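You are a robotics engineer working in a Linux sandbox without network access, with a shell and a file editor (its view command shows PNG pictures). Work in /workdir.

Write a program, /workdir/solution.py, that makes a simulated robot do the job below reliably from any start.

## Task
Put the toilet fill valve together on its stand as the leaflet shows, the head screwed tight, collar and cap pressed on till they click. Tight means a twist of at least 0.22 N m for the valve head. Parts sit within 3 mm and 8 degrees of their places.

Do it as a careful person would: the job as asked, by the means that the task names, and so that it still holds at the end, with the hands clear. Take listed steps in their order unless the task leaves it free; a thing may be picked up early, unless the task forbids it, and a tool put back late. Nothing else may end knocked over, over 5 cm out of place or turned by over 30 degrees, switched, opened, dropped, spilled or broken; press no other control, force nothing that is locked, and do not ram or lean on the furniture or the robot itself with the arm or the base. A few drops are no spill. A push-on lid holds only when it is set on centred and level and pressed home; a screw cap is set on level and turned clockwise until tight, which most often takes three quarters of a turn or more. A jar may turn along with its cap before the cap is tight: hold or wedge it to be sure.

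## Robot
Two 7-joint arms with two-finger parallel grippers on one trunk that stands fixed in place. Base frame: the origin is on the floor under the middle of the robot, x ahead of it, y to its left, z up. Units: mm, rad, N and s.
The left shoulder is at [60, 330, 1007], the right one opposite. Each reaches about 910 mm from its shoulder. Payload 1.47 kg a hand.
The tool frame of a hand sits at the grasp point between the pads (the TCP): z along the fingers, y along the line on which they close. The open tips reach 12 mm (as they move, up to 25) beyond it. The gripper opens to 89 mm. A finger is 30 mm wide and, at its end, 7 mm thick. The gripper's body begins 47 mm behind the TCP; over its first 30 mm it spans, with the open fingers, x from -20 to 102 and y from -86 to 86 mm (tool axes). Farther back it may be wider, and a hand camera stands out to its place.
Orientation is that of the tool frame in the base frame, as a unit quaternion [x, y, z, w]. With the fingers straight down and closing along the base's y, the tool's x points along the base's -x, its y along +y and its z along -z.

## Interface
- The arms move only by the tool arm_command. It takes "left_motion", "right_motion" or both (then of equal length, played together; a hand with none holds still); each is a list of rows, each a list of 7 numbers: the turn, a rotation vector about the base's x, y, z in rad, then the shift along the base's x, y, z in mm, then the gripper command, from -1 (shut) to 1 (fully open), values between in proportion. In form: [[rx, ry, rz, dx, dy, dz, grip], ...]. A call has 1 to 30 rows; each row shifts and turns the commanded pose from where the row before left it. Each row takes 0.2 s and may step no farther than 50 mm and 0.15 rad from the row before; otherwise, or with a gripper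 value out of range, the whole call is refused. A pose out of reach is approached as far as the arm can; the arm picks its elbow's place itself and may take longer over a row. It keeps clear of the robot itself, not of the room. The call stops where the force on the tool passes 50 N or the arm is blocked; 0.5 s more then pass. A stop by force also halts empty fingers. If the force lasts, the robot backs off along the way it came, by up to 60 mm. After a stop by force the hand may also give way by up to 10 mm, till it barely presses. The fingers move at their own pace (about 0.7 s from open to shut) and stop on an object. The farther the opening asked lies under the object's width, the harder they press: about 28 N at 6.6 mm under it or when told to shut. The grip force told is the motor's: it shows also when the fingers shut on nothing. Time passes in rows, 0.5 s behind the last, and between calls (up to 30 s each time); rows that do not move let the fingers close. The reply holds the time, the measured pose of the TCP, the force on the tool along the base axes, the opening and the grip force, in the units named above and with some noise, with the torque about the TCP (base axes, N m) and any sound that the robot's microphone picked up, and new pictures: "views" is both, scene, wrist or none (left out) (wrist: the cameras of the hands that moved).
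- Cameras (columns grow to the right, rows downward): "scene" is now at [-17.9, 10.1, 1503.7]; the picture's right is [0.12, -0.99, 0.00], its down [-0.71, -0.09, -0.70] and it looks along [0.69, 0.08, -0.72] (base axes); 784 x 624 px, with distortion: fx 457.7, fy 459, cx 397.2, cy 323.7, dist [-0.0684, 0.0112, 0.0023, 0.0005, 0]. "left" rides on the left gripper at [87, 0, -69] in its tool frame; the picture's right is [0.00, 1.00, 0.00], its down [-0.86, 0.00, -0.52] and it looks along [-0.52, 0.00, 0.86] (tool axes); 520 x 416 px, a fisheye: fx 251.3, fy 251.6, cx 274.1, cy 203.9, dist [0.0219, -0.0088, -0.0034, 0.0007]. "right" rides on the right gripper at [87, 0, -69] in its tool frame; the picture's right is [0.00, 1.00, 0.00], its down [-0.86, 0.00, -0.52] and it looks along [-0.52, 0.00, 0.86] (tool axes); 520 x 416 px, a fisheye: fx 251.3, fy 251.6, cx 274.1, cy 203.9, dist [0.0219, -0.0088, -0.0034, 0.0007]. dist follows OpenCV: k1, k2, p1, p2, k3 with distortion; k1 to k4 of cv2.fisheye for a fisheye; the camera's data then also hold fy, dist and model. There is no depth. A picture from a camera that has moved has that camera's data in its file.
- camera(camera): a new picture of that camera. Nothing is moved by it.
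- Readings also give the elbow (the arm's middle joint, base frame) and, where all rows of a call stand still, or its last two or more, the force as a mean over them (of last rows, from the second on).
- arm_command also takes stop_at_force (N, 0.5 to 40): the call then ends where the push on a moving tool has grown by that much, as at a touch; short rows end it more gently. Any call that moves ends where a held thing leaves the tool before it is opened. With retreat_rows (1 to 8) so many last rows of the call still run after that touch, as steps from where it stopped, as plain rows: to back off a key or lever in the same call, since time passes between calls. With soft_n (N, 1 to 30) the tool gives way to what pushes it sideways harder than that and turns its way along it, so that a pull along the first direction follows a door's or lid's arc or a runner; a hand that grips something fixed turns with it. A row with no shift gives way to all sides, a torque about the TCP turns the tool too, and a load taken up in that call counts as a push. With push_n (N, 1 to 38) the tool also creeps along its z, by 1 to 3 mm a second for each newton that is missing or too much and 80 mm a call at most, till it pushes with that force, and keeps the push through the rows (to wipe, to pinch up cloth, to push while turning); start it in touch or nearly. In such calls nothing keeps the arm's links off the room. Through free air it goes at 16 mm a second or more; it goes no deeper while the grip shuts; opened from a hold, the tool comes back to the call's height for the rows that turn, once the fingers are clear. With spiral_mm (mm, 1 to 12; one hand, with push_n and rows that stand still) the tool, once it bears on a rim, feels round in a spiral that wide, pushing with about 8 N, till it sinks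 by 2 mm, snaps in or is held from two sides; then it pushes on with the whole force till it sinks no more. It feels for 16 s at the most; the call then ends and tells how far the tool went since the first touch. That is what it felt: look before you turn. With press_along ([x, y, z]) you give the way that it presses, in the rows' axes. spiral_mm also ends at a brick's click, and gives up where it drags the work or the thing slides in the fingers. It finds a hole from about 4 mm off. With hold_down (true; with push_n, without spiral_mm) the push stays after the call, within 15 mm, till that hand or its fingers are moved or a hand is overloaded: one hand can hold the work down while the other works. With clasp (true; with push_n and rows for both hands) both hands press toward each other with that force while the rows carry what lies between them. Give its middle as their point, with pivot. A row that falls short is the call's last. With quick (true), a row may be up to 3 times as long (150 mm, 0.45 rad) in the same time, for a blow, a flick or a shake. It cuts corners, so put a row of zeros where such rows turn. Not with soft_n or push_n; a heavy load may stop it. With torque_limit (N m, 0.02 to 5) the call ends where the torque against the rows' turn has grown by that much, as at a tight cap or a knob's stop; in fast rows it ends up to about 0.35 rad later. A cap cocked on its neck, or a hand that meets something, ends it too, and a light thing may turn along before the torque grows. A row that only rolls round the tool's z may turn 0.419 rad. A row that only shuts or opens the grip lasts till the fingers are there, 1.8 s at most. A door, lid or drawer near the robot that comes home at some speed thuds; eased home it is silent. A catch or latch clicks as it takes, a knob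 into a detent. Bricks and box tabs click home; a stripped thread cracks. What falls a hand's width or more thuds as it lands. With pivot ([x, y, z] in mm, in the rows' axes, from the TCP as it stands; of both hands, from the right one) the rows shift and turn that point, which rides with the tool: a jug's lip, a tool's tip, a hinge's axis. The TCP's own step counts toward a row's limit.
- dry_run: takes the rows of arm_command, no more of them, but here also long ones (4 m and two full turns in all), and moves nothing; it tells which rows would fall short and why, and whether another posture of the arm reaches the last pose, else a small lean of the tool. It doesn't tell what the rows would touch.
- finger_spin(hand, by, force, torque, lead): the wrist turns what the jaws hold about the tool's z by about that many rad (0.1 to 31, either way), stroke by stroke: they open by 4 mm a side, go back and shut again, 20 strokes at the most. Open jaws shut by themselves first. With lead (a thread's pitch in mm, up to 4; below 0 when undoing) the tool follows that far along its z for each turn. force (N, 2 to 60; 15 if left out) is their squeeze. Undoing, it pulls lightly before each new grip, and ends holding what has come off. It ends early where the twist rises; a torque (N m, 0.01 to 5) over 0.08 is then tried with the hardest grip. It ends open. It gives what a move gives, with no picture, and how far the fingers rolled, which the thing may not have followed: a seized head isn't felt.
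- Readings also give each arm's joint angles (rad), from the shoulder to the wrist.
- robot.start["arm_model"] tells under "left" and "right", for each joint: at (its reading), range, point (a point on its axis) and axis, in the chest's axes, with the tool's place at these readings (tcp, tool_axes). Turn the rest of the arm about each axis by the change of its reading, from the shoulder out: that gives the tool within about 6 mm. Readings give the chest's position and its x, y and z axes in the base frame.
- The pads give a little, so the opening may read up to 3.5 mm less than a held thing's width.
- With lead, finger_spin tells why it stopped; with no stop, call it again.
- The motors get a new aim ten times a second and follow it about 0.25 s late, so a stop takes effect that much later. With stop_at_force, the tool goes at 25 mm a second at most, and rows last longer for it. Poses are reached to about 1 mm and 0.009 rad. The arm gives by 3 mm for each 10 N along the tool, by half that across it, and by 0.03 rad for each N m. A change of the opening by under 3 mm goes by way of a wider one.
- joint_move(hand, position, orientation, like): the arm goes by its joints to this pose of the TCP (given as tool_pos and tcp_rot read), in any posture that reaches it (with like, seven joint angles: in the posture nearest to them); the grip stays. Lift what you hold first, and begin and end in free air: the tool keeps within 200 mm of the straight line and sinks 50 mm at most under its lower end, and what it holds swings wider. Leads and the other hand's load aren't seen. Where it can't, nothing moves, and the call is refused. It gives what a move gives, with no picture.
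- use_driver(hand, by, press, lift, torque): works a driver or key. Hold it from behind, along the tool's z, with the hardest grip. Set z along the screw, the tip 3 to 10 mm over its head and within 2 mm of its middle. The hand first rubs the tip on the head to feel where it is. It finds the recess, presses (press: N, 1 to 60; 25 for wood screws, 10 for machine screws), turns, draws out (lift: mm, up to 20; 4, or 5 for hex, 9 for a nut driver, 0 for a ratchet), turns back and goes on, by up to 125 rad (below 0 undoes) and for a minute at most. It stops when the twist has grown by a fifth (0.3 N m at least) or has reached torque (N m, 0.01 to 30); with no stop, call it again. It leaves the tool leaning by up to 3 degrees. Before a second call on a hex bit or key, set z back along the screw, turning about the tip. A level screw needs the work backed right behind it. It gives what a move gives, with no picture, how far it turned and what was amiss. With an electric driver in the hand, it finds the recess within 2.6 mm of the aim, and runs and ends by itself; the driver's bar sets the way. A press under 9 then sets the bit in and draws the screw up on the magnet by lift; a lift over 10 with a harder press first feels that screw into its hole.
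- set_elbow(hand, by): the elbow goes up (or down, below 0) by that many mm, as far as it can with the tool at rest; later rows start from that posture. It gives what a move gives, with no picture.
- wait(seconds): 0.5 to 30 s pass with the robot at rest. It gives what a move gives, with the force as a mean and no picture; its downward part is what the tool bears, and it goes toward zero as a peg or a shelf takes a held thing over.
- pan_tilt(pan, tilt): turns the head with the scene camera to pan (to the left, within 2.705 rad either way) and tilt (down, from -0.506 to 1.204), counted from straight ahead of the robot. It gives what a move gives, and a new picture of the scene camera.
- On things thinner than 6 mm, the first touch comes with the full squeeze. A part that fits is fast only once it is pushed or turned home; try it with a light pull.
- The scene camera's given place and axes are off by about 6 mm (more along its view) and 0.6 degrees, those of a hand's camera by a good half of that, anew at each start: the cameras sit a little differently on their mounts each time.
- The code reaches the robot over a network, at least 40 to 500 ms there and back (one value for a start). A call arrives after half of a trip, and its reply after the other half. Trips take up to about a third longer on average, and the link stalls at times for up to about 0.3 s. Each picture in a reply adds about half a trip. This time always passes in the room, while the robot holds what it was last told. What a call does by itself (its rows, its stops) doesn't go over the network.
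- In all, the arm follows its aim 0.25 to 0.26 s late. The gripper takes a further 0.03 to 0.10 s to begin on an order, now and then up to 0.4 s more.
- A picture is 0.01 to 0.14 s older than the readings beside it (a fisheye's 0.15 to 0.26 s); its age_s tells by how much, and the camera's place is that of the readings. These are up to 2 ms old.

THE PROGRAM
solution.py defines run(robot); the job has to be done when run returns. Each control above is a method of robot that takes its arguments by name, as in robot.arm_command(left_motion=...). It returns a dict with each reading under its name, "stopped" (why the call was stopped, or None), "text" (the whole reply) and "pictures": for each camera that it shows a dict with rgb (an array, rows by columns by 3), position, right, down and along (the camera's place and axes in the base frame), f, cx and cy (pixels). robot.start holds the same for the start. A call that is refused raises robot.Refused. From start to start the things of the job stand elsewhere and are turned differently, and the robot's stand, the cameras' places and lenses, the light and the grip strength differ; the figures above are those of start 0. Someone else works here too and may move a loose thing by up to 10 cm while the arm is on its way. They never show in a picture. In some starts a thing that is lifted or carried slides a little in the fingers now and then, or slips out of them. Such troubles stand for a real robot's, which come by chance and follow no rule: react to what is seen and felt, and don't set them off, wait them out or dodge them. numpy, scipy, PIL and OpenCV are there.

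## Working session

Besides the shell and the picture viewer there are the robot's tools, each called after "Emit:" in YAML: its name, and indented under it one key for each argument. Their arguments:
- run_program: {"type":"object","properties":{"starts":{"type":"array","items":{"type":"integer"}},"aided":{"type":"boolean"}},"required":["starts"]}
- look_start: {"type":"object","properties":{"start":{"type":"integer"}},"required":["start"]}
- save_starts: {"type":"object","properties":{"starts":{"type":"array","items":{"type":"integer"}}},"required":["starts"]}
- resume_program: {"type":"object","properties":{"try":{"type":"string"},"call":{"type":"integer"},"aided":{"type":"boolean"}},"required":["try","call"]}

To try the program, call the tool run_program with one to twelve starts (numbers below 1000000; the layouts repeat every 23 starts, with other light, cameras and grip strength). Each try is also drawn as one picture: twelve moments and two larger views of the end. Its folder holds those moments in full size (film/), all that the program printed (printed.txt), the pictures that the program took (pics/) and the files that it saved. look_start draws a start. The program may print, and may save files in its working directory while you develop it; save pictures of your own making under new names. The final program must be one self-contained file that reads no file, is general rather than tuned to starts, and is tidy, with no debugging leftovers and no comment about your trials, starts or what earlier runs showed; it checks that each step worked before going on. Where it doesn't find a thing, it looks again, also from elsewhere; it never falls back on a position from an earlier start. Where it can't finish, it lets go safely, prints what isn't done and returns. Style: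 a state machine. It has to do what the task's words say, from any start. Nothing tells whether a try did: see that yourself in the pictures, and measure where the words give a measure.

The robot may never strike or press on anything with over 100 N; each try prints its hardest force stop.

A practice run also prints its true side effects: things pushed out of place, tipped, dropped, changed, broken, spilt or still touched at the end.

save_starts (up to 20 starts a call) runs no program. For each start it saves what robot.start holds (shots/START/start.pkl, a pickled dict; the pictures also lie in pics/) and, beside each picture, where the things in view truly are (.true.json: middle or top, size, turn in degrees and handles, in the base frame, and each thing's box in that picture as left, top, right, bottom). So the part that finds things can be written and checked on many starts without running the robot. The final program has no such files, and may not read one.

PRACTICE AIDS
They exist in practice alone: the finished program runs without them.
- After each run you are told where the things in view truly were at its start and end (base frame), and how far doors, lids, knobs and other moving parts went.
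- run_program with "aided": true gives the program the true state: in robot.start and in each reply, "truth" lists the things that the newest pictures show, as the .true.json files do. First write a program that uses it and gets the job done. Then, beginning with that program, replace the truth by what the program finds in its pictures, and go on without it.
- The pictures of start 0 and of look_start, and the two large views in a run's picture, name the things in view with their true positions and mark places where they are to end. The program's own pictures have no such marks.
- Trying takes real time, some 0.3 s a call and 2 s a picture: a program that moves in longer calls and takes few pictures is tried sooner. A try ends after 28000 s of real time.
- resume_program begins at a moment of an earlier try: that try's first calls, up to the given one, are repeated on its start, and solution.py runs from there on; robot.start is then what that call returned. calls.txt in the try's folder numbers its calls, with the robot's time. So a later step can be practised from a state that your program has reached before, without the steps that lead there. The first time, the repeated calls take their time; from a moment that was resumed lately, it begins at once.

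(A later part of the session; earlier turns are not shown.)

```bash
cd /workdir; cat src/c_view.py src/d_things.py
```

```text
# ---------------------------------------------------------------- pictures

def finger_tip(width):
    """How far the finger tips reach beyond the TCP at an opening."""
    return np.sqrt(55.0 ** 2 - (width / 2 - 8.9) ** 2) - 30.0


def box(xs, ys, zs):
    return np.array(list(product(xs, ys, zs)), float)


def pick_pixels(image, pixels):
    """Values of an image at an array of pixel places."""
    flat = pixels.reshape(len(pixels), -1, 2).astype(np.float32)
    return cv2.remap(image, flat, None, cv2.INTER_LINEAR).reshape(pixels.shape[:-1] + image.shape[2:])


class View:
    """A picture with its camera; mount is the camera's turn and shift from its given place."""

    def __init__(self, picture, mount=np.zeros(6), arm=None):
        self.image = cv2.GaussianBlur(picture["rgb"].astype(np.float32), (0, 0), 0.6)
        self.given = (np.array(picture["position"], float),
                      np.array([picture["right"], picture["down"], picture["along"]], float))
        self.focal = np.array([picture["f"], picture.get("fy", picture["f"])])
        self.centre = np.array([picture["cx"], picture["cy"]])
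        self.dist = np.array(picture.get("dist", np.zeros(5)), float)
        self.fisheye = picture.get("model") == "fisheye"
        self.remount(mount)
        self.free = self.free_pixels(arm)

    def remount(self, mount):
        place, axes = self.given
        self.place, self.axes = place + mount[3:] @ axes, turn(mount[:3]) @ axes

    def project(self, points):
        local = (points - self.place) @ self.axes.T
        flat, k = local[..., :2], self.dist
        if self.fisheye:
            angle = np.arctan2(np.linalg.norm(flat, axis=-1), local[..., 2])[..., None]
            flat = unit(flat) * angle * np.polyval([*k[3::-1], 1], angle ** 2)
        else:
            flat = np.clip(flat / np.maximum(local[..., 2:], 1.0), -2, 2)
            square = np.sum(flat ** 2, axis=-1, keepdims=True)
            skew = k[[3, 2]]
            flat = flat * (np.polyval([k[4], k[1], k[0], 1], square) + 2 * (flat @ skew)[..., None]) + square * skew
        return flat * self.focal + self.centre

    def free_pixels(self, arm):
        """One where the picture shows the room, not the lens's rim or the camera's own hand."""
        free = np.zeros(self.image.shape[:2], np.float32)
        free[3:-3, 3:-3] = 1
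        if self.fisheye:
            rows, columns = np.indices(free.shape)
            free[np.hypot(columns - self.centre[0], rows - self.centre[1]) > 1.05 * self.focal[0]] = 0
        if arm is not None:
            half, tip = arm.width / 2, finger_tip(arm.width)
            finger = box((-16, 16), (half - 0.5, half + 13), (tip + 1, tip - 40))
            link = np.r_[box((-18, 18), (half - 6, half + 18), (tip - 34,)), box((-18, 18), (0, 90), (-62,))]
            for corners in (finger, finger * [1, -1, 1], link, link * [1, -1, 1], box((-20, 29), (-55, 55), (-45, -90))):
                between = np.linspace(corners[:, None], corners[None], 7).reshape(-1, 3)
                pixels = self.project(between @ arm.rot.T + arm.place)
                cv2.fillConvexPoly(free, cv2.convexHull(pixels.round().astype(np.int32)), 0)
        return free


# ---------------------------------------------------------------- round things and their outlines

class Shape:
    """A solid of revolution: its section as (radius, height) corners, and the corners that show as rims."""

    def __init__(self, section, rims):
        self.section, self.rims = np.array(section, float), np.array(rims, float)
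        self.radius, self.height = self.section.max(0)
        self.solid = np.zeros((int(self.height * 4) + 9, int(self.radius * 4) + 9), np.uint8)
        cv2.fillPoly(self.solid, [(self.section * 4 + [0, 4]).round().astype(np.int32)], 1)
        self.solid = cv2.erode(self.solid, np.ones((5, 5), np.uint8))

    def holds(self, points):
        """Which of these points, in the shape's own frame, lie inside it."""
        column = np.minimum(np.hypot(points[..., 0], points[..., 1]) * 4, self.solid.shape[1] - 1)
        row = np.clip(points[..., 2] * 4 + 4.5, 0, self.solid.shape[0] - 1)
        return self.solid[row.astype(int), column.astype(int)] > 0


@dataclass
class Body:
    """A shape with the middle of its foot at a place, its axis along the last column of rot."""
    shape: Shape
    foot: np.ndarray
    rot: np.ndarray = field(default_factory=lambda: np.eye(3))

    def world(self, points):
        return points @ self.rot.T + self.foot

    def hides(self, points, eye):
        depths = np.r_[np.arange(0.5, 30, 0.7), np.arange(30, 190, 2.5)]
        rays = points[:, None] + unit(eye - points)[:, None] * depths[:, None]
        return self.shape.holds((rays - self.foot) @ self.rot).any(1)

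    def outline(self, view, others=()):
        """Visible points of the rims in the body's own frame, the rims' normals in the picture, the rims' numbers."""
        angles = np.linspace(0, 2 * np.pi, 60, endpoint=False)
        ring = np.c_[np.cos(angles), np.sin(angles), 0 * angles]
        points = np.concatenate([ring * radius + UP * height for radius, height in self.shape.rims])
        pixels = view.project(self.world(points))
        along = unit(view.project(self.world(points + 0.01 * np.cross(UP, points))) - pixels)
        seen = pick_pixels(view.free, pixels) > 0.99
        for body in (self, *others):
            seen &= ~body.hides(self.world(points), view.place)
        return points[seen], along[seen, ::-1] * [1, -1], np.flatnonzero(seen) // len(ring)


def contrast(view, pixels, normals):
    """Change of colour across a line through each pixel, as a share of the brightness there."""
    ahead, behind = (pick_pixels(view.image, pixels + side * normals) for side in (0.6, -0.6))
    return np.linalg.norm(ahead - behind, axis=-1) / np.sqrt(60 * (ahead + behind).mean(-1) + 600)


def nearest_edges(view, pixels, normals, reach):
    """The edge near each pixel along its normal, and a weight for it."""
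    offsets = np.arange(-reach - 0.5, reach + 0.6, 0.5)
    steps = contrast(view, pixels[:, None] + normals[:, None] * offsets[:, None], normals[:, None])
    before, middle, after = steps[:, :-2], steps[:, 1:-1], steps[:, 2:]
    peaks = middle * (middle >= before) * (middle > after) * np.exp(-(offsets[1:-1] / reach) ** 2)
    best = np.arange(len(pixels)), peaks.argmax(1)
    bend = np.minimum(before + after - 2 * middle, -1e-6)[best]
    found = offsets[1:-1][best[1]] + np.clip(0.25 * (before - after)[best] / bend, -0.25, 0.25)
    weights = np.clip((middle[best] - 0.025) / 0.1, 0, 1) * (peaks[best] > 0)
    return pixels + normals * found[:, None], weights


def best_shift(view, bodies, others, reach):
    """The level shift of these bodies, up to reach, that lays their outlines best on edges."""
    outlines = [body.outline(view, [b for b in (*bodies, *others) if b is not body]) for body in bodies]
    points = np.concatenate([body.world(outline[0]) for body, outline in zip(bodies, outlines)])
    normals = np.concatenate([outline[1] for outline in outlines])
    if len(points) < 12:
        return np.zeros(3)
    steps = np.linspace(-reach, reach, 2 * int(min(reach * 1.5, 20)) + 1)
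    shifts = box(steps, steps, [0])
    pixels = view.project(points + shifts[:, None])
    scores = np.tanh(contrast(view, pixels, normals) / 0.12) * pick_pixels(view.free, pixels)
    return shifts[scores.mean(1).argmax()]


def fit_outlines(arrange, slack, others=()):
    """Fits parameters, each expected within its slack of zero, so that outlines lie on edges.

    arrange(parameters) gives a list of (view, bodies). Returns the parameters and
    the share of the outlines that found an edge.
    """
    slack = np.asarray(slack, float)
    values, support = np.zeros(len(slack)), 0.0

    def sightings(parameters):
        return [(view, body, bodies) for view, bodies in arrange(parameters) for body in bodies]

    def misses(parameters):
        return [np.sum((view.project(body.world(points)) - edges) * normals, 1)
                for (view, body, _), (points, normals, edges, _) in zip(sightings(parameters), matches)]

    for reach in (3.0, 2.0, 1.5, 1.5):
        matches = []
        for view, body, bodies in sightings(values):
            points, normals, _ = body.outline(view, [b for b in (*bodies, *others) if b is not body])
            found = nearest_edges(view, view.project(body.world(points)), normals, reach) if len(points) else (normals, [])
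            matches.append((points, normals, *found))
        weights = np.concatenate([match[3] for match in matches])
        if weights.sum() < 10:
            return values, 0.0
        values = least_squares(lambda v: np.r_[np.concatenate(misses(v)) * weights, 0.4 * v / slack],
                               values, loss="cauchy", f_scale=0.4, x_scale=slack, max_nfev=12).x
        support = float(np.mean((np.abs(np.concatenate(misses(values))) < 0.8) & (weights > 0.15)))
    return values, support


# ---------------------------------------------------------------- the things of the job

@dataclass(eq=False)
class Kind:
    """What a thing looks like and, for a part, how it is held and where it goes."""
    name: str
    shape: Shape
    colour: tuple       # log brightness, red over green and blue over green, against the table
    face: tuple         # inner radius, outer radius and height of the face that shows from above
    width: float = 0    # between the pads
    low: float = 0      # the fingers' lowest corner, above the foot
    entry: float = 0    # height of the foot above the table where the part meets the stack
    rest: float = 0     # where it comes to rest by itself
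    seat: float = 0     # where it is home
    fixing: str = ""

    @property
    def ring(self):
        return self.entry - self.rest > 50


STAND = Kind("stand",
             Shape([(0, 0), (58, 0), (58, 13), (54, 20), (11.8, 20), (11.8, 165), (7.2, 165), (7.2, 141), (0, 141)],
                   [(58, 0), (58, 13.2), (11.9, 165), (7.2, 165)]),
             (-0.62, -0.17, 0.15), (30, 54, 20))
HOLDER = Kind("filter holder", Shape([(0, 0), (31, 0), (31, 17), (0, 17)], []), (-0.35, 0.23, -0.37), (9, 21, 17))
WASHER = Kind("cone washer",
              Shape([(12.5, 0), (22, 0), (22, 6.5), (16.5, 14), (12.5, 14)],
                    [(21.8, 0), (21.8, 6.5), (12.5, 14), (12.5, 0)]),
              (-1.25, 0.01, 0.0), (13, 21, 10), width=43, low=2, entry=165, rest=20, seat=20)
COLLAR = Kind("lock collar",
              Shape([(12.3, 0), (19.5, 0), (19.5, 16), (12.3, 16)], [(19.5, 16), (12.3, 16)]),
              (0.17, -0.01, 0.01), (13.5, 18.5, 16), width=38.5, low=2.5, entry=165, rest=37, seat=35, fixing="click")
CUP = Kind("float cup",
           Shape([(13, 0), (27.4, 0), (27.4, 49.6), (15, 50), (13, 48)], [(27.4, 49.6), (12.9, 48), (27.4, 0), (13, 0)]),
           (-0.27, 0.22, -0.72), (16, 26, 50), width=54, low=20, entry=165, rest=51, seat=51)
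FILTER = Kind("inlet filter",
              Shape([(0, 0), (6.3, 0), (6.3, 20), (10.2, 20), (10.2, 29), (0, 29)], [(10.2, 28.7), (10, 20)]),
              (-0.44, -0.52, 0.07), (0, 8.5, 29), width=20.4, low=21.5, entry=165, rest=145, seat=145)
HEAD = Kind("valve head",
            Shape([(0, 0), (22, 0), (22, 20), (23.5, 23), (18.5, 28), (18.8, 34), (15, 34), (15, 28), (0, 28)],
                  [(23.5, 23), (18.8, 33.7), (15, 33.7), (22, 0), (2.9, 28.3)]),
            (-0.57, -0.04, 0.09), (0, 20, 29), width=46, low=8, entry=165, rest=158, seat=152, fixing="screw")
SEAL = Kind("valve seal",
            Shape([(0, 0), (14, 0), (14, 2.5), (6, 2.5), (6, 17), (0, 17)], [(13.9, 2), (5.6, 16)]),
            (-1.09, 0.84, -0.10), (0, 11.5, 4), width=12.6, low=7.5, entry=186, rest=180, seat=180)
CAP = Kind("valve cap",
           Shape([(0, 0), (23.7, 0), (23.7, 24.5), (14, 27), (0, 28)], [(23.6, 24.5), (23.8, 0)]),
           (-0.61, 0.30, 0.53), (0, 21, 26), width=47.5, low=8, entry=186, rest=177, seat=176, fixing="click")
PARTS = (WASHER, COLLAR, CUP, FILTER, HEAD, SEAL, CAP)     # in the leaflet's order
THINGS = (STAND, HOLDER) + PARTS
CELL = 2.5


def annulus(inner, outer):
    steps = np.arange(-int(outer / CELL) - 1, int(outer / CELL) + 2) * CELL
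    radii = np.hypot(steps[:, None], steps)
    kernel = np.clip((outer - radii) / CELL + 0.5, 0, 1) * np.clip((radii - inner) / CELL + 0.5 + (inner == 0), 0, 1)
    return (kernel / kernel.sum()).astype(np.float32)


class Colours:
    """A picture's colours as they differ from the table's, which is sampled at the given places."""

    def __init__(self, view, table_places):
        log = np.log(view.image + 8)
        tone = np.dstack([log.mean(2), log[..., 0] - log[..., 1], log[..., 2] - log[..., 1]])
        pixels = view.project(table_places)
        samples = pick_pixels(tone, pixels)[pick_pixels(view.free, pixels) > 0.99]
        if len(samples) < 30:
            samples = tone[::16, ::16][view.free[::16, ::16] > 0]
        near = np.linalg.norm((samples[:, None] - samples[::5]) / [0.15, 0.03, 0.03], axis=2) < 1
        tone -= np.median(samples[near[:, near.sum(0).argmax()]], 0)
        plain = (np.abs(tone[..., 1:]) < 0.05).all(2) & (np.abs(tone[..., 0] + 0.1) < 0.35)
        weight = plain * view.free
        light = cv2.blur(weight * tone[..., 0], (61, 61)) / (cv2.blur(weight, (61, 61)) + 0.02)
        tone[..., 0] -= np.minimum(light, 0.08)
        self.view, self.table = view, weight * (np.abs(tone[..., 0] + 0.1) < 0.18)
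        odds = {kind: self.odds(tone, kind.colour) for kind in THINGS}
        total = sum(odds.values()) + sum(self.odds(tone, (shade, 0, 0)) for shade in (-0.03, -0.25, -0.5)) + 0.01
        self.likeness = {kind: (odds[kind] / total * view.free).astype(np.float32) for kind in THINGS}

    @staticmethod
    def odds(tone, colour):
        vivid = np.hypot(*colour[1:])
        spread = [0.03 + 0.2 * abs(colour[0]) + 0.2 * vivid, 0.03 + 0.17 * vivid, 0.03 + 0.17 * vivid]
        misfit = (tone - np.float32(colour)) / np.float32(spread)
        return np.exp(-0.5 * np.einsum("ijk,ijk->ij", misfit, misfit))

    def bare(self, kind, foot):
        """Whether plain table shows where this thing's face would be."""
        inner, outer, height = kind.face
        face = np.array([heading(a) * r for a in np.arange(0, 6.2, 0.4) for r in np.linspace(inner, outer, 3)])
        pixels = self.view.project(foot + face + UP * height)
        return pick_pixels(self.table, pixels).mean() > 0.8 and pick_pixels(self.likeness[kind], pixels).mean() < 0.1

    def spots(self, kind, middle, reach):
        """Where, within reach of a place on the table, this kind of thing shows: (score, foot), best first."""
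        inner, outer, height = kind.face
        steps = np.arange(-reach - 2 * outer, reach + 2 * outer, CELL)
        feet = box(steps, steps, [0]).reshape(len(steps), -1, 3) + middle
        pixels = self.view.project(feet + UP * height)
        like, table, free = (pick_pixels(image, pixels) for image in (self.likeness[kind], self.table, self.view.free))
        face, around = annulus(inner, outer), annulus(kind.shape.radius + 6, kind.shape.radius + 20)
        seen = np.maximum(cv2.filter2D(free, -1, around), 0.5)
        score = cv2.filter2D(like, -1, face) - cv2.filter2D(like, -1, around) / seen
        score *= np.clip(cv2.filter2D(table, -1, around) / seen / 0.6, 0.2, 1)
        peaks = (score > 0.15) & (score == cv2.dilate(score, np.ones((13, 13))))
        return sorted(zip(score[peaks].tolist(), feet[peaks]), key=lambda spot: -spot[0])[:4]
```

```bash
cd /workdir; cat src/e_world.py src/f_plan.py
```

```text
# ---------------------------------------------------------------- where things are

@dataclass
class Guess:
    foot: np.ndarray
    evidence: float


class World:
    """What is known of the table, the loose things on it and the stack on the stand."""

    def __init__(self, pan):
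        self.table = 740.0      # a usual table, until the hand cameras have measured it
        self.ahead = pan
        self.guesses = {kind: [] for kind in THINGS}
        self.vacated = []       # where parts stood before they were taken
        self.stack = {}         # the parts on the stand, with the heights of their feet

    def where(self, kind):
        best = max(self.guesses[kind], key=lambda guess: guess.evidence, default=None)
        return at_height(best.foot, self.table) if best and best.evidence > 0.25 else None

    def loose(self):
        places = {kind: self.where(kind) for kind in THINGS if kind not in self.stack}
        return {kind: foot for kind, foot in places.items() if foot is not None}

    def note(self, kind, foot):
        self.guesses[kind] = [] if foot is None else [Guess(foot, 1.5)]

    def middle(self):
        stand = self.where(STAND)
        return heading(self.ahead) * 700 + UP * self.table if stand is None else stand

    def stack_bodies(self, foot):
        return [Body(STAND.shape, foot)] + [Body(kind.shape, foot + UP * height) for kind, height in self.stack.items()]

    def stack_height(self):
        return max([STAND.shape.height] + [height + kind.shape.height for kind, height in self.stack.items()])

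    def colours(self, view):
        around = bearing((0, 0), self.middle()) + np.linspace(-0.45, 0.45, 30)
        return Colours(view, np.array([heading(a) * d + UP * self.table for a in around for d in range(580, 800, 18)]))

    def observe(self, view, kinds, others=(), rough=False):
        """Weighs a picture's evidence on where these things are; a rough one only adds hints."""
        colours = self.colours(view)
        for kind in kinds:
            guesses = self.guesses[kind]
            if not rough:
                guesses[:] = [guess for guess in guesses if not colours.bare(kind, at_height(guess.foot, self.table))]
            for score, foot in colours.spots(kind, self.middle(), 560):
                if kind is not HOLDER and kind is not STAND:
                    foot, support = locate(view, [Body(kind.shape, foot)], others, 5)
                    score *= support
                near = [guess for guess in guesses if apart(guess.foot, foot) < (40 if rough else 14)]
                if near:
                    share = 0 if rough else min(1, score / max(near[0].evidence, 0.01) + 0.3)
                    near[0].foot = near[0].foot + share * (foot - near[0].foot)
                    near[0].evidence = min(near[0].evidence + score, 2.0)
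                elif score > 0.12:
                    guesses.append(Guess(foot, score * (0.6 if rough else 1)))


def locate(view, bodies, others, reach):
    """Slides upright bodies together over the table till their outlines fit; gives the first one's foot."""
    def moved(shift):
        return [Body(body.shape, body.foot + shift, body.rot) for body in bodies]

    rough = best_shift(view, bodies, others, reach)
    fine, support = fit_outlines(lambda v: [(view, moved(rough + [*v, 0]))], [4, 4], others)
    return bodies[0].foot + rough + [*fine, 0], support


def calibrate(views, foot, bodies_at, table_slack):
    """A hand camera's true mount and the stand's foot, from pictures of the stand; also the misfit in pixels."""
    sightings = []
    for view in views:
        near, _ = locate(view, bodies_at(foot), (), 14)

        def posed(v):
            rot = turn([v[3], v[4], 0])
            return [Body(body.shape, near + v[:3] + rot @ (body.foot - near), rot) for body in bodies_at(near)]

        bodies = posed(fit_outlines(lambda v: [(view, posed(v))], [6, 6, 8, 0.02, 0.02])[0])
        outlines = [body.outline(view, [b for b in bodies if b is not body])[0] for body in bodies]
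        points = np.concatenate([plain.world(points) for plain, points in zip(bodies_at(np.zeros(3)), outlines)])
        seen = np.concatenate([body.world(points) for body, points in zip(bodies, outlines)])
        sightings.append((view, points, view.project(seen)))

    def misses(v):
        for view in views:
            view.remount(v[:6])
        return np.concatenate([(view.project(points + foot + v[6:]) - pixels).ravel() / np.sqrt(len(points))
                               for view, points, pixels in sightings])

    slack = np.array([0.006] * 3 + [3.0] * 3 + [30, 30, table_slack])
    best = least_squares(lambda v: np.r_[misses(v) * 2.5, v / slack], np.zeros(9), x_scale=slack).x
    return best[:6], foot + best[6:], np.linalg.norm(misses(best)) / np.sqrt(len(views))


# ---------------------------------------------------------------- planning

RING_TILT = 1.1     # flat enough for the hand camera to pass the tube on the way down
TILTS = {1.1: 0.0, 0.85: 0.3, 0.6: 1.0, 0.3: 1.5, 0.0: 2.0}     # with their costs
PLAY = 14           # the fingers open by this much more than a part is wide
HIGH = 270          # above the table, a height from which the hand can go anywhere


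def filled(corners, count=5):
    """Points spread over a solid with these corners."""
    return np.unique(np.linspace(corners[:, None], corners[None], count).reshape(-1, 3).round(), axis=0)


def hand_points(width):
    """Points of the hand, in the tool's frame, at an opening."""
    half, tip = width / 2, finger_tip(width)
    knuckle = (54 + 0.37 * width, -46 - 0.28 * width)
    finger = np.r_[filled(box((-15, 15), (half, half + 7), (tip, tip - 12)), 3),
                   filled(box((-15, 15), (half, half + 13), (tip - 12, tip - 42)), 3),
                   filled(np.r_[box((-15, 15), (half + 13,), (tip - 42,)), box((-9, 9), knuckle[:1], knuckle[1:])])]
    shell = np.r_[box((-24, 24), (-48, 48), (-47,)), box((-36, 36), (-42, 42), (-150,))]
    return np.r_[finger, finger * [1, -1, 1], filled(shell, 9), filled(box((-55,), (-17, 17), (-84, -120))),
                 filled(box((72, 102), (-17, 17), (-62, -100)), 3)]


def link_balls(arm, q):
    """Middles and radii of balls that cover the arm from the elbow to the flange."""
    tcp, tool, points, axes = arm.chain.forward(q)
    along, wrist, elbow, across = tool[:, :, 2], points[:, 5], points[:, 3], axes[:, 5]
    middles = [tcp - 170 * along, tcp - 225 * along, wrist - 15 * along, wrist + 65 * across, wrist - 65 * across]
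    middles += [wrist + share * (elbow - wrist) for share in (0.3, 0.55, 0.8, 1.0)]
    return np.stack(middles, 1), np.array([42, 48, 52, 45, 45, 70, 90, 100, 100])


def grasp_offset(kind, tilt):
    """How far the part's axis is ahead of the TCP, and its foot below it."""
    tip = finger_tip(kind.width)
    ahead = max(0.0, tip * np.sin(tilt) - 15 * np.cos(tilt) - 3)
    return ahead, kind.low + tip * np.cos(tilt) + 15 * np.sin(tilt)


@dataclass
class Hold:
    """One way to come at a part or at the stand."""
    arm: Arm
    tilt: float
    azimuth: float
    cost: float

    @property
    def rot(self):
        return attitude(self.azimuth, self.tilt)

    def tcp(self, kind, foot):
        ahead, below = grasp_offset(kind, self.tilt)
        return foot - heading(self.azimuth) * ahead + UP * below


class Planner:
    """Finds ways for the hands that keep clear of the things, the other arm and the room."""

    def __init__(self, world, arms):
        self.world, self.arms = world, arms

    def obstacles(self, without=(), berth=0):
        """Upright cylinders as x, y, radius, top."""
        rows = [(0, 0, 0, -1e3)]
        for kind, foot in self.world.loose().items():
            if kind is STAND and kind not in without:
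                rows += [(*foot[:2], 58, foot[2] + 20), (*foot[:2], 28 + berth, foot[2] + self.world.stack_height())]
            elif kind not in without:
                rows.append((*foot[:2], kind.shape.radius, foot[2] + kind.shape.height))
        return np.array(rows)

    def known_room(self):
        """The edges of the ground plan that the trunk and the things span: no wall stands in it."""
        corners = [arm.shoulder[:2] * scale for arm in self.arms for scale in ([1, 1], [-1, 0.9])]
        corners += [foot[:2] for foot in (self.world.middle(), *self.world.loose().values())]
        return ConvexHull(corners).equations

    def clearance(self, arm, q, width, obstacles, load=None):
        """The least gap between the arm and anything else, in each posture."""
        tcp, tool, joints, _ = arm.chain.forward(q)
        hand = hand_points(width)
        if load is not None:
            hand = np.r_[hand, load.world(box(*[(-load.shape.radius, load.shape.radius)] * 2, (0,)) * 0.8)]
        balls, radii = link_balls(arm, q)
        points = np.concatenate([hand @ tool.transpose(0, 2, 1) + tcp[:, None], balls], 1)
        sizes = np.r_[np.zeros(len(hand)), radii]
        beside = apart(points[:, :, None], obstacles) - obstacles[:, 2]
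        above = points[:, :, 2:] - obstacles[:, 3]
        gaps = np.hypot(np.maximum(beside, 0), np.maximum(above, 0)) + np.minimum(np.maximum(beside, above), 0)
        other = next(each for each in self.arms if each is not arm)
        idle, idle_radii = link_balls(other, other.joints[None])
        idle, idle_radii = np.r_[idle[0], [other.place - 70 * other.rot[:, 2]]], np.r_[idle_radii, 110]
        to_other = np.linalg.norm(points[:, :, None] - idle, axis=3) - idle_radii
        room = self.known_room()
        to_room = 45 - (joints[:, [3, 5], :2] @ room[:, :2].T + room[:, 2]).max((1, 2))
        to_table = (balls[..., 2] - radii).min(1) - self.world.table + 5
        return np.min([(np.minimum(gaps.min(2), to_other.min(2)) - sizes).min(1),
                       np.where(to_room > 20, np.inf, to_room - 20), to_table], 0)

    def holds(self, kind, foot, arm, tilts, without):
        """For each tilt, the best way for an arm to hold a part with its foot at a place."""
        radial = bearing(arm.shoulder, foot)
        ways = [Hold(arm, tilt, radial + swerve, TILTS[tilt] / 2 + 3 * abs(swerve) * (0.3 + tilt))
                for tilt in tilts for swerve in np.arange(-4, 5) * (0.13 if tilt > 0.5 else 0.3)]
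        rots, lows = [way.rot for way in ways], np.array([way.tcp(kind, foot) for way in ways])
        highs = lows + UP * np.maximum(self.world.table + HIGH - lows[:, 2:], 40)
        (low, low_easy), (high, high_easy) = (arm.chain.inverse(places, rots) for places in (lows, highs))
        straight = np.array([way.azimuth == radial for way in ways])
        bent = (low[:, 5] * high[:, 5] > 0) & (np.minimum(abs(low[:, 5]), abs(high[:, 5])) > 0.25)
        obstacles = self.obstacles(without)
        gaps = np.minimum(*(self.clearance(arm, q, kind.width + PLAY, obstacles) for q in (low, high)))
        strain = np.maximum(1.2 - np.minimum(low[:, 3], high[:, 3]), 0)
        best = {}
        for way, good, gap, extra in zip(ways, low_easy & high_easy & (straight | bent), gaps, strain):
            way.cost += 0.25 * max(16 - gap, 0) + 3 * extra
            if good and gap > 4 and (way.tilt not in best or way.cost < best[way.tilt].cost):
                best[way.tilt] = way
        return best

    def picks(self, kind, foot, tilts=tuple(TILTS)):
        return {(arm, tilt): way for arm in self.arms for tilt, way in self.holds(kind, foot, arm, tilts, [kind]).items()}

    def fittings(self, kind):
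        seat = self.world.where(STAND) + UP * kind.rest
        tilts = (RING_TILT,) if kind.ring else tuple(TILTS)
        return {(arm, tilt): way for arm in self.arms
                for tilt, way in self.holds(kind, seat, arm, tilts, [kind, STAND]).items()}

    @staticmethod
    def pair(takes, gives):
        """The cheapest two holds with the same arm and tilt, or None."""
        pairs = [(takes[key], gives[key]) for key in takes if key in gives]
        return min(pairs, key=lambda pair: pair[0].cost + pair[1].cost, default=None)

    def free_spots(self, kind, near):
        """Empty places among the things, where the table must be; those near a place first."""
        feet = np.array([foot[:2] for foot in self.world.loose().values()] + self.world.vacated)
        edges = ConvexHull(feet, qhull_options="QJ").equations
        spots = box(*[np.arange(low, high, 20) for low, high in zip(feet.min(0), feet.max(0))], [self.world.table])
        others = self.obstacles([kind])
        gaps = (apart(spots[:, None], others) - others[:, 2]).min(1) - kind.shape.radius
        good = ((spots[:, :2] @ edges[:, :2].T + edges[:, 2]).max(1) < 0) & (gaps > 25)
        order = np.argsort((apart(spots, near) - 3 * np.minimum(gaps, 70))[good])
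        return spots[good][order]

    def relay(self, kind, takes, gives):
        """Holds and a spot to put the part down on, from where it can go to the stand; or None."""
        for spot in self.free_spots(kind, self.world.where(kind))[:120:2]:
            there = self.picks(kind, spot)
            first, second = self.pair(takes, there), self.pair(there, gives)
            if first and second:
                return (*first, spot)
        return None

    def travel(self, arm, place, rot):
        """Up, then across by the joints to a place over the given one, as low as leaves room."""
        obstacles = self.obstacles(berth=90)
        for level in self.world.table + np.arange(90, HIGH + 100, 30):
            start, end = (at_height(point, max(point[2], level)) for point in (arm.aim, place))
            q, easy = arm.chain.inverse([start, end], [arm.aim_rot, rot])
            lifted = start[2] > arm.aim[2] + 1
            path = np.linspace(q[0] if lifted else arm.joints, q[1], 16)
            if easy[1] and self.clearance(arm, path, arm.width, obstacles, arm.load)[1:].min() > 18:
                stopped = (lifted and arm.slide(start, step=15)) or arm.swing(end, rot)
                if stopped:
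                    raise Trouble(f"the {arm.side} arm was stopped: {stopped}")
                return
        raise Trouble(f"no free way for the {arm.side} arm")
```

```bash
cd /workdir; cat solution.py; echo ------; cat dev.py; echo ------; cat layouts.py; echo -----; cat plantest.py; echo ----; cat last.sh; cat mont.py; ls runs/017_start0 runs/016_start0
```

```text
import sys,pickle; sys.path.insert(0,'/workdir')
from valve import *
np.set_printoptions(precision=2,suppress=True,linewidth=200)
def run(robot):
    L,R=Arm(robot,'left'),Arm(robot,'right')
    def P(d,z,az=-0.15): return at_height(L.shoulder+heading(az)*d,z)
    def sw(d,z,th,daz=0):
        p,r=P(d,z),attitude(-0.15+daz,th)
        q,ok=L.chain.inverse(p,r)
        try: L.swing(p,r)
        except robot.Refused as e: print('refused',e)
        print('swing',d,z,th,daz,q[0],L.joints,L.reply['stopped'])
    def sl(d,z,th,daz=0):
        p,r=P(d,z),attitude(-0.15+daz,th)
        q,ok=L.chain.inverse(p,r)
        L.slide(p,r)
        print('slide',d,z,th,daz,q[0],L.joints,L.reply['stopped'],L.place-p)
    sw(450,1050,0)
    for a in ((650,970,1.1),(560,970,1.1),(520,970,1.1),(480,970,1.1),(520,970,0.8),(400,970,0.4),(330,950,0.),(650,970,1.1,0.4),(650,970,0.8,0.4)):
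        sw(*a); sw(450,1050,0)
    for a in ((650,970,1.1),(560,970,1.1),(520,970,1.1),(480,970,1.1),(450,970,1.1),(520,970,0.8),(400,970,0.4),(330,950,0.),(650,970,1.1),(650,970,1.1,0.4),(650,970,1.1,-0.4),(650,970,1.1),(650,970,0.8),(650,970,0.8,0.4),(650,970,0.8,-0.4),(650,970,0.8),(450,1050,0)):
        sl(*a)
------
import sys,pickle,json; sys.path.insert(0,'/workdir')
from valve import *
import layouts
np.set_printoptions(precision=2,suppress=True,linewidth=200)
class FakeArm:
    """tool pose from a hand camera's given place"""
    def __init__(s,pic,width=88.6):
        A=np.array([pic['right'],pic['down'],pic['along']])
        T=np.array([[0,1,0],[-0.8554,0,-0.5179],[-0.5179,0,0.8554]])
        s.rot=A.T@T; s.place=np.array(pic['position'])-s.rot@[87,0,-69]; s.width=width
def draw(view,bodies,others=(),size=380,margin=1.25,gamma=0.7):
    P=[]
    for b in bodies:
        pts,n,k=b.outline(view,[o for o in (*bodies,*others) if o is not b]); P.append(view.project(b.world(pts)))
    P=np.concatenate(P)
    if not len(P): P=view.project(bodies[0].foot[None])
    c=(P.min(0)+P.max(0))/2; r=max(np.ptp(P,axis=0).max()/2*margin,20); s=size/2/r
    M=np.array([[s,0,size/2-s*c[0]],[0,s,size/2-s*c[1]]])
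    im=view.image.copy(); im[...,2]+=(1-view.free)*25
    im=cv2.warpAffine(im,M,(size,size),flags=cv2.INTER_CUBIC)
    im=np.clip((np.clip(im,0,255)/255.)**gamma*255,0,255).astype(np.uint8)
    for p in P@M[:,:2].T+M[:,2]: cv2.circle(im,(int(p[0]*8),int(p[1]*8)),8,(0,255,0),-1,cv2.LINE_AA,3)
    return im
def sheet(ims,out='m.png',cols=5):
    ims=list(ims)+[ims[0]*0]*(-len(ims)%cols)
    cv2.imwrite(out,np.vstack([np.hstack(ims[i:i+cols]) for i in range(0,len(ims),cols)])[:,:,::-1])
------
import json,glob,pickle,numpy as np
def layout(s):
    T={}
    for f in glob.glob(f'/workdir/shots/{s}/pics/*.true.json'):
        for t in json.load(open(f))['things']: T[t['name']]=t
    return T
names=['valve stand','cone washer','lock collar','float cup','inlet filter','valve head','valve seal','valve cap','filter holder','leaflet']
if __name__=='__main__':
    print(' '*3+''.join(f'{n[-8:]:>12}' for n in names))
    for s in range(23):
        T=layout(s)
        print(f'{s:2} '+''.join((f"{T[n]['centre'][0]:6.0f},{T[n]['centre'][1]:5.0f}" if n in T else ' '*11+'-') for n in names), T.get('leaflet',{}).get('yaw'))
-----
from dev import *
import time
NAME={STAND:'valve stand'}
class FR:
    def __init__(s,st): s.start=st
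def setup(s):
    st=pickle.load(open(f'shots/{s}/start.pkl','rb')); T=layouts.layout(s)
    arms=[Arm(FR(st),side) for side in ('left','right')]
    W=World(st['head pan, tilt'][0])
    for k in THINGS: W.note(k,at_height(T[NAME.get(k,k.name)]['centre'],740))
    for a in arms:
        az=[bearing(a.shoulder,f) for f in W.loose().values()]; az=max(az) if a.side=='left' else min(az)
        a.place=at_height(a.shoulder+heading(az)*420,1150); a.rot=attitude(az,0); a.joints=a.chain.inverse(a.place,a.rot)[0][0]
    return W,arms,Planner(W,arms)
def desc(w,foot): return f"{w.azimuth-bearing(w.arm.shoulder,foot):+.1f}"
if __name__=='__main__':
  for s in range(23):
    W,arms,P=setup(s); line=''; t=time.time()
    for k in PARTS:
        takes,gives=P.picks(k,W.where(k)),P.fittings(k)
        p=P.pair(takes,gives)
        if p: line+=f" | {p[0].arm.side[0]}{p[0].tilt:4} {desc(p[0],W.where(k))} {desc(p[1],W.where(STAND))} {p[0].cost+p[1].cost:3.0f}"
        else:
            r=P.relay(k,takes,gives); line+=f" | RELAY {len(takes)} {len(gives)} "+(f"{r[0].arm.side[0]}{r[0].tilt} {apart(r[2],W.where(k)):.0f}" if r else 'NONE  ')
        W.vacated.append(W.where(k)[:2]); W.stack[k]=k.seat
    print(f'{s:2}',line,round(time.time()-t))
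----
cat $(ls -d runs/* | tail -1)/printed.txt | sed 's/ q=\[[^]]*\]//; s/the force on the tool changed.*//; s/ stop=None {}//' | cut -c1-${1:-220}
import sys
from PIL import Image
def mont(files,out,cols=3,scale=1,rot=False,crop=None):
    ims=[Image.open(f).convert('RGB') for f in files]
    if crop: ims=[i.crop(crop) for i in ims]
    if rot: ims=[i.rotate(180) for i in ims]
    ims=[i.resize((int(i.width*scale),int(i.height*scale)),Image.LANCZOS) for i in ims]
    w=max(i.width for i in ims);h=max(i.height for i in ims)
    W=Image.new('RGB',(w*cols,h*((len(ims)+cols-1)//cols)))
    for k,i in enumerate(ims): W.paste(i,((k%cols)*w,(k//cols)*h))
    W.save(out)
runs/016_start0:
calls.txt
film.png
printed.txt
solution.py

runs/017_start0:
calls.txt
film.png
printed.txt
solution.py
```

View /workdir/start0/pics/000_scene.png

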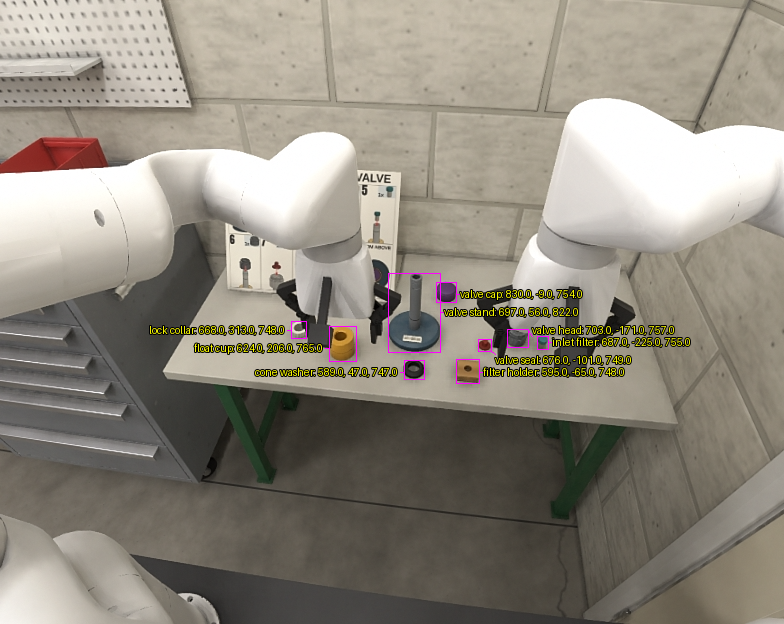

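```bash
cd /workdir; cat lib.py | head -120; for r in 010 011 012 013 014; do echo "=== $r"; cat runs/${r}_*/solution.py; done
```

```text
import numpy as np, cv2, pickle
from scipy.spatial.transform import Rotation as Rot
def orient(az, tilt, cam_up=False):
    """tool pointing down, tilted by tilt toward azimuth az; camera under (toward the robot) unless cam_up"""
    R = Rot.from_euler('z', az).as_matrix() @ Rot.from_euler('y', -tilt).as_matrix() @ np.diag([-1., 1, -1])
    if cam_up: R = R @ np.diag([-1., -1, 1])
    return R
class Arm:
    def __init__(s, robot, side):
        s.r, s.side, s.last, s.g = robot, side, robot.start, 1.0
    @property
    def p(s): return np.array(s.last[s.side+'_tool_pos'])
    @property
    def R(s): return Rot.from_quat(s.last[s.side+'_tcp_rot']).as_matrix()
    @property
    def w(s): return s.last[s.side+'_grip_width']
    def rows(s, p, R, step=40, ang=0.13):
        d = np.array(p, float) - s.p
        w = Rot.from_matrix(R @ s.R.T).as_rotvec() if R is not None else np.zeros(3)
        n = int(max(1, np.ceil(np.linalg.norm(d)/step), np.ceil(np.linalg.norm(w)/ang)))
        return [[*(w/n), *(d/n), s.g] for _ in range(n)]
    def cmd(s, rows, show=True, **kw):
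        rows=[[float(x) for x in r] for r in rows]
        for i in range(0, len(rows), 30):
            s.last = s.r.arm_command(**{s.side+'_motion': rows[i:i+30]}, **kw)
            if s.last['stopped']: break
        if show: s.show()
        return s.last
    def show(s):
        L=s.last
        print(f"t={L['time']} {s.side} p={L[s.side+'_tool_pos']} q={L[s.side+'_tcp_rot']} F={L[s.side+'_force']} T={L[s.side+'_wrist_torque']} w={s.w} gf={L[s.side+'_gripper_force']} j={L[s.side+'_joint angles']} stop={L['stopped']}", {k:v for k,v in L.items() if 'sound' in k})
    def go(s, p, R=None, step=40, ang=0.13, **kw):
        return s.cmd(s.rows(p, R, step, ang), **kw)
    def grip(s, g, n=1, **kw):
        s.g = g
        return s.cmd([[0]*6+[g]]*n, **kw)
    def pic(s):
        r = s.r.camera(camera=s.side)
        return r['pictures'][s.side]
CAM=np.array([87.,0,-69]); AX=np.array([-0.5179,0,0.8554])
def view_pose(target, R, dist):
    return np.array(target,float) - R@(CAM+AX*dist)

def rodr(a,t):
    K=np.array([[0,-a[2],a[1]],[a[2],0,-a[0]],[-a[1],a[0],0]])
    return np.eye(3)+np.sin(t)*K+(1-np.cos(t))*K@K
class Kin:
    def __init__(s,start,side):
        m=start['arm_model'][side]; s.at=np.array(m['at']); s.rng=np.array(m['range'])
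        o=np.array(start['chest position'])
        s.pt=np.array(m['point'])+o; s.ax=np.array(m['axis']); s.ax/=np.linalg.norm(s.ax,axis=1)[:,None]
        s.tcp=np.array(m['tcp'])+o; s.R0=np.array(m['tool_axes']).T
    def fk(s,q):
        R=np.eye(3); t=np.zeros(3); P=[];A=[]
        for i in range(7):
            P.append(R@s.pt[i]+t); A.append(R@s.ax[i])
            Ri=rodr(s.ax[i],q[i]-s.at[i]); t=t+R@(s.pt[i]-Ri@s.pt[i]); R=R@Ri
        return R@s.tcp+t,R@s.R0,np.array(P),np.array(A)
    def ik(s,p,R,q0,j3=0.):
        q=np.array(q0,float); q[2]=j3; idx=[0,1,3,4,5,6]
        for it in range(100):
            t,Rc,P,A=s.fk(q)
            e=np.r_[(np.array(p)-t)/300,Rot.from_matrix(R@Rc.T).as_rotvec()]
            if np.linalg.norm(e)<1e-4: return q
            J=np.r_[np.cross(A,t-P).T/300,A.T][:,idx]
            d=J.T@np.linalg.solve(J@J.T+1e-3*np.eye(6),e); d*=min(1,0.3/np.abs(d).max())
            q[idx]+=d; q=np.clip(q,s.rng[:,0],s.rng[:,1])
        return None

SH={'left':np.array([60,330,1007.]),'right':np.array([60,-330,1007.])}
def tip(w): return 12+np.sqrt(55**2-(w/2-8.9)**2)-42.04
def gcmd(w): return float(np.clip(w/44.5-1,-1,1))
def radial(side,p): d=np.array(p[:2])-SH[side][:2]; return float(np.arctan2(d[1],d[0]))
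def jmove(A,p,R,K):
    sg=1 if A.side=='right' else -1
    q=K.ik(p,R,[sg*radial(A.side,p),0.5,0,1.6,0,0.5,0])
    print('jmove like',np.round(q,2))
    A.last=A.r.joint_move(hand=A.side,position=[float(x) for x in p],orientation=[float(x) for x in Rot.from_matrix(R).as_quat()],like=[float(x) for x in q])
    A.show()
def truth(A,name,cam=None):
    r=A.r.camera(camera=cam or A.side)
    for t in r['truth']:
        if t['name']==name:
            print(t); return np.array(t['centre'])
    print('not seen',name)
def extra(L):
    for l in L['text'].split('\n'):
        if not l.startswith(('left','right','time','chest','head pan')): print('   >>',l)
def pickplace(A,K,name,p,w,th,zlow,off,ztop,zend,force=6,daz=0,release=True,paz=0):
    """zlow: height of the finger corner over the table; ztop: where part's foot meets the rim; zend: foot's final height"""
    az=radial(A.side,p)+daz; R=orient(az,th,True); u=np.array([np.cos(az),np.sin(az),0])
    h=zlow+tip(w)*np.cos(th)+15*np.sin(th)
    jmove(A,np.r_[p[:2],1000]-u*off,R,K)
    A.g=gcmd(w+20)
    A.go(np.r_[p[:2],740+h+50]-u*off,R)
    p=truth(A,name)
    g=np.r_[p[:2],740+h]-u*off
    A.go(g+[0,0,25],R)
    A.go(g,R,step=5,stop_at_force=5); extra(A.last)
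    A.grip(-1,views='wrist')
    print('grasp at',A.p-g)
    A.go(g+[0,0,50],R,views='wrist')
    A.go(g+[0,0,ztop-740+40],R)
    s=truth(A,'valve stand')
    if s is None: s=truth(A,'valve stand','scene')
    az=radial(A.side,s)+paz; R=orient(az,th,True); u=np.array([np.cos(az),np.sin(az),0])
    A.go(np.r_[s[:2],ztop+h+25]-u*off,R)
    s=truth(A,'valve stand')
    c=np.array([t for t in A.r.camera(camera=A.side)['truth'] if t['name']==name][0]['centre'])
    t=np.r_[(A.p+s-c)[:2],ztop+h]
    A.go(t+[0,0,5],R,views='wrist')
    A.go(np.r_[t[:2],zend+h-6],R,step=5,stop_at_force=force,views='wrist'); extra(A.last)
    print('foot at',A.p[2]-h,[t for t in A.last['truth'] if t['name']==name])
    if release:
        A.grip(gcmd(w+20),views='wrist'); extra(A.last)
        A.go(A.p-u*60+[0,0,20],R,views='wrist')
        print([t for t in A.last['truth'] if t['name']==name])
        A.go(np.r_[A.p[:2],1000],R)
=== 010
import sys; sys.path.insert(0,'/workdir')
from lib import *
def run(robot):
    L=Arm(robot,'left')
    def hd():
        r=robot.camera(camera='left')
        print([(t['name'],t['centre'],t['yaw'],t['tilt']) for t in r['truth'] if t['name'] in('valve head','valve stand')])
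    az=radial('left',[701,113]); R=orient(az+1.5,0,True); L.g=gcmd(60)
    L.cmd([[0,0,0,0,3.5,-4,L.g]])
    for k in range(4):
        L.grip(-1)
        for i in range(6):
            L.cmd([[0,0,-0.125,0,0,0,-1]]*4,torque_limit=0.3,push_n=15)
            if L.last['stopped']: extra(L.last); hd(); return
            if 'heard' in L.last['text']: extra(L.last)
        hd()
        L.grip(gcmd(60))
        L.cmd([[0,0,0.3,0,0,0,L.g]]*10)
=== 011
import sys; sys.path.insert(0,'/workdir')
from lib import *
def run(robot):
    L=Arm(robot,'left'); L.g=-1
    def hd():
        r=robot.camera(camera='left')
        print([(t['name'],t['centre'],t['yaw'],t['tilt']) for t in r['truth'] if t['name'] in('valve head','valve stand')])
    L.cmd([[0,0,0,0,0,0,-1]]*2)
    for i in range(4): L.cmd([[0,0,0,0,0,-1,-1]])
    for i in range(16):
        L.cmd([[0,0,-0.03,0,0,0,-1]]); extra(L.last)
        if i%4==3: hd()
    for i in range(3): L.cmd([[0,0,0,0,0,-1,-1]])
    for i in range(12):
        L.cmd([[0,0,-0.03,0,0,0,-1]]); extra(L.last)
        if i%4==3: hd()
=== 012
import sys; sys.path.insert(0,'/workdir')
from lib import *
def run(robot):
    st=pickle.load(open('/workdir/shots/2/start.pkl','rb'))
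    A=Arm(robot,'right'); K=Kin(st,'right')
    L=Arm(robot,'left'); KL=Kin(st,'left')
    L.grip(gcmd(66))
    L.cmd([[0,0,0,-2,1,10,L.g]]*5,views='wrist')
    L.cmd([[0,0,0,-20,8,5,L.g]]*3,views='wrist')
    jmove(L,[450,400,1050],orient(0,0.3,True),KL)
    pickplace(A,K,'valve seal',np.array([701,-86,749.]),11,0.8,7.5,9,926,918)
    pickplace(A,K,'valve cap',np.array([856,-80,754.]),46,0.9,8,5,937,905,force=8,release=False)
    for i in range(8):
        A.cmd([[0,0,0,0,0,-1.5,-1]]); extra(A.last)
        if 'heard' in A.last['text']: break
    print(truth(A,'valve cap'))
=== 013
import sys; sys.path.insert(0,'/workdir')
from lib import *
def run(robot):
    A=Arm(robot,'right'); A.g=-1
    def d():
        T={t['name']:t for t in robot.camera(camera='right')['truth']}
        print(T['valve cap']); 
        return np.array(T['valve stand']['centre'][:2])-T['valve cap']['centre'][:2]
    e=d(); print(e)
    A.cmd([[0,0,0,*e,-20,-1]]); 
    e=d(); print(e)
    A.cmd([[0,0,0,*e,-12,-1]]); 
    e=d(); print(e)
    for i in range(22):
        A.cmd([[0,0,0,0,0,-1.5,-1],[0,0,0,0,0,0,-1],[0,0,0,0,0,0,-1]]); extra(A.last)
        if 'heard' in A.last['text']: break
    print(A.last.keys(), {k:v for k,v in A.last.items() if 'heard' in k})
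    d()
    A.grip(1)
    A.cmd([[0,0,0,-10,-7,10,1]]*6,views='both'); print(A.last['truth'])
=== 014
import sys; sys.path.insert(0,'/workdir')
from lib import *
def run(robot):
    A=Arm(robot,'right'); A.g=-1
    K=Kin(pickle.load(open('/workdir/shots/2/start.pkl','rb')),'right')
    s=np.array([705,116.])
    az=radial('right',s); th=0.6; R=orient(az,th,True); u=np.array([np.cos(az),np.sin(az),0])
    A.grip(-1)
    # closed finger tips: 25 beyond the TCP
    tipv=R@np.array([0,0,tip(0)])
    low=tip(0)*np.cos(th)+15*np.sin(th)
    print(tip(0),low)
    corner=R@np.array([-15,0,tip(0)]); print(corner)
    g=np.r_[s,945]-corner
    A.go(g+[0,0,30],R,views='both')
    A.go(g+[0,0,4],R)
    for i in range(30):
        A.cmd([[0,0,0,0,0,-1.5,-1],[0,0,0,0,0,0,-1],[0,0,0,0,0,0,-1]]); extra(A.last)
        if 'heard' in A.last['text'] or A.last['right_force'][2]>38: break
    print([t for t in robot.camera(camera='right')['truth'] if t['name']=='valve cap'])
    A.cmd([[0,0,0,-10,-7,20,-1]]*3,views='both'); print(A.last['truth'])
```

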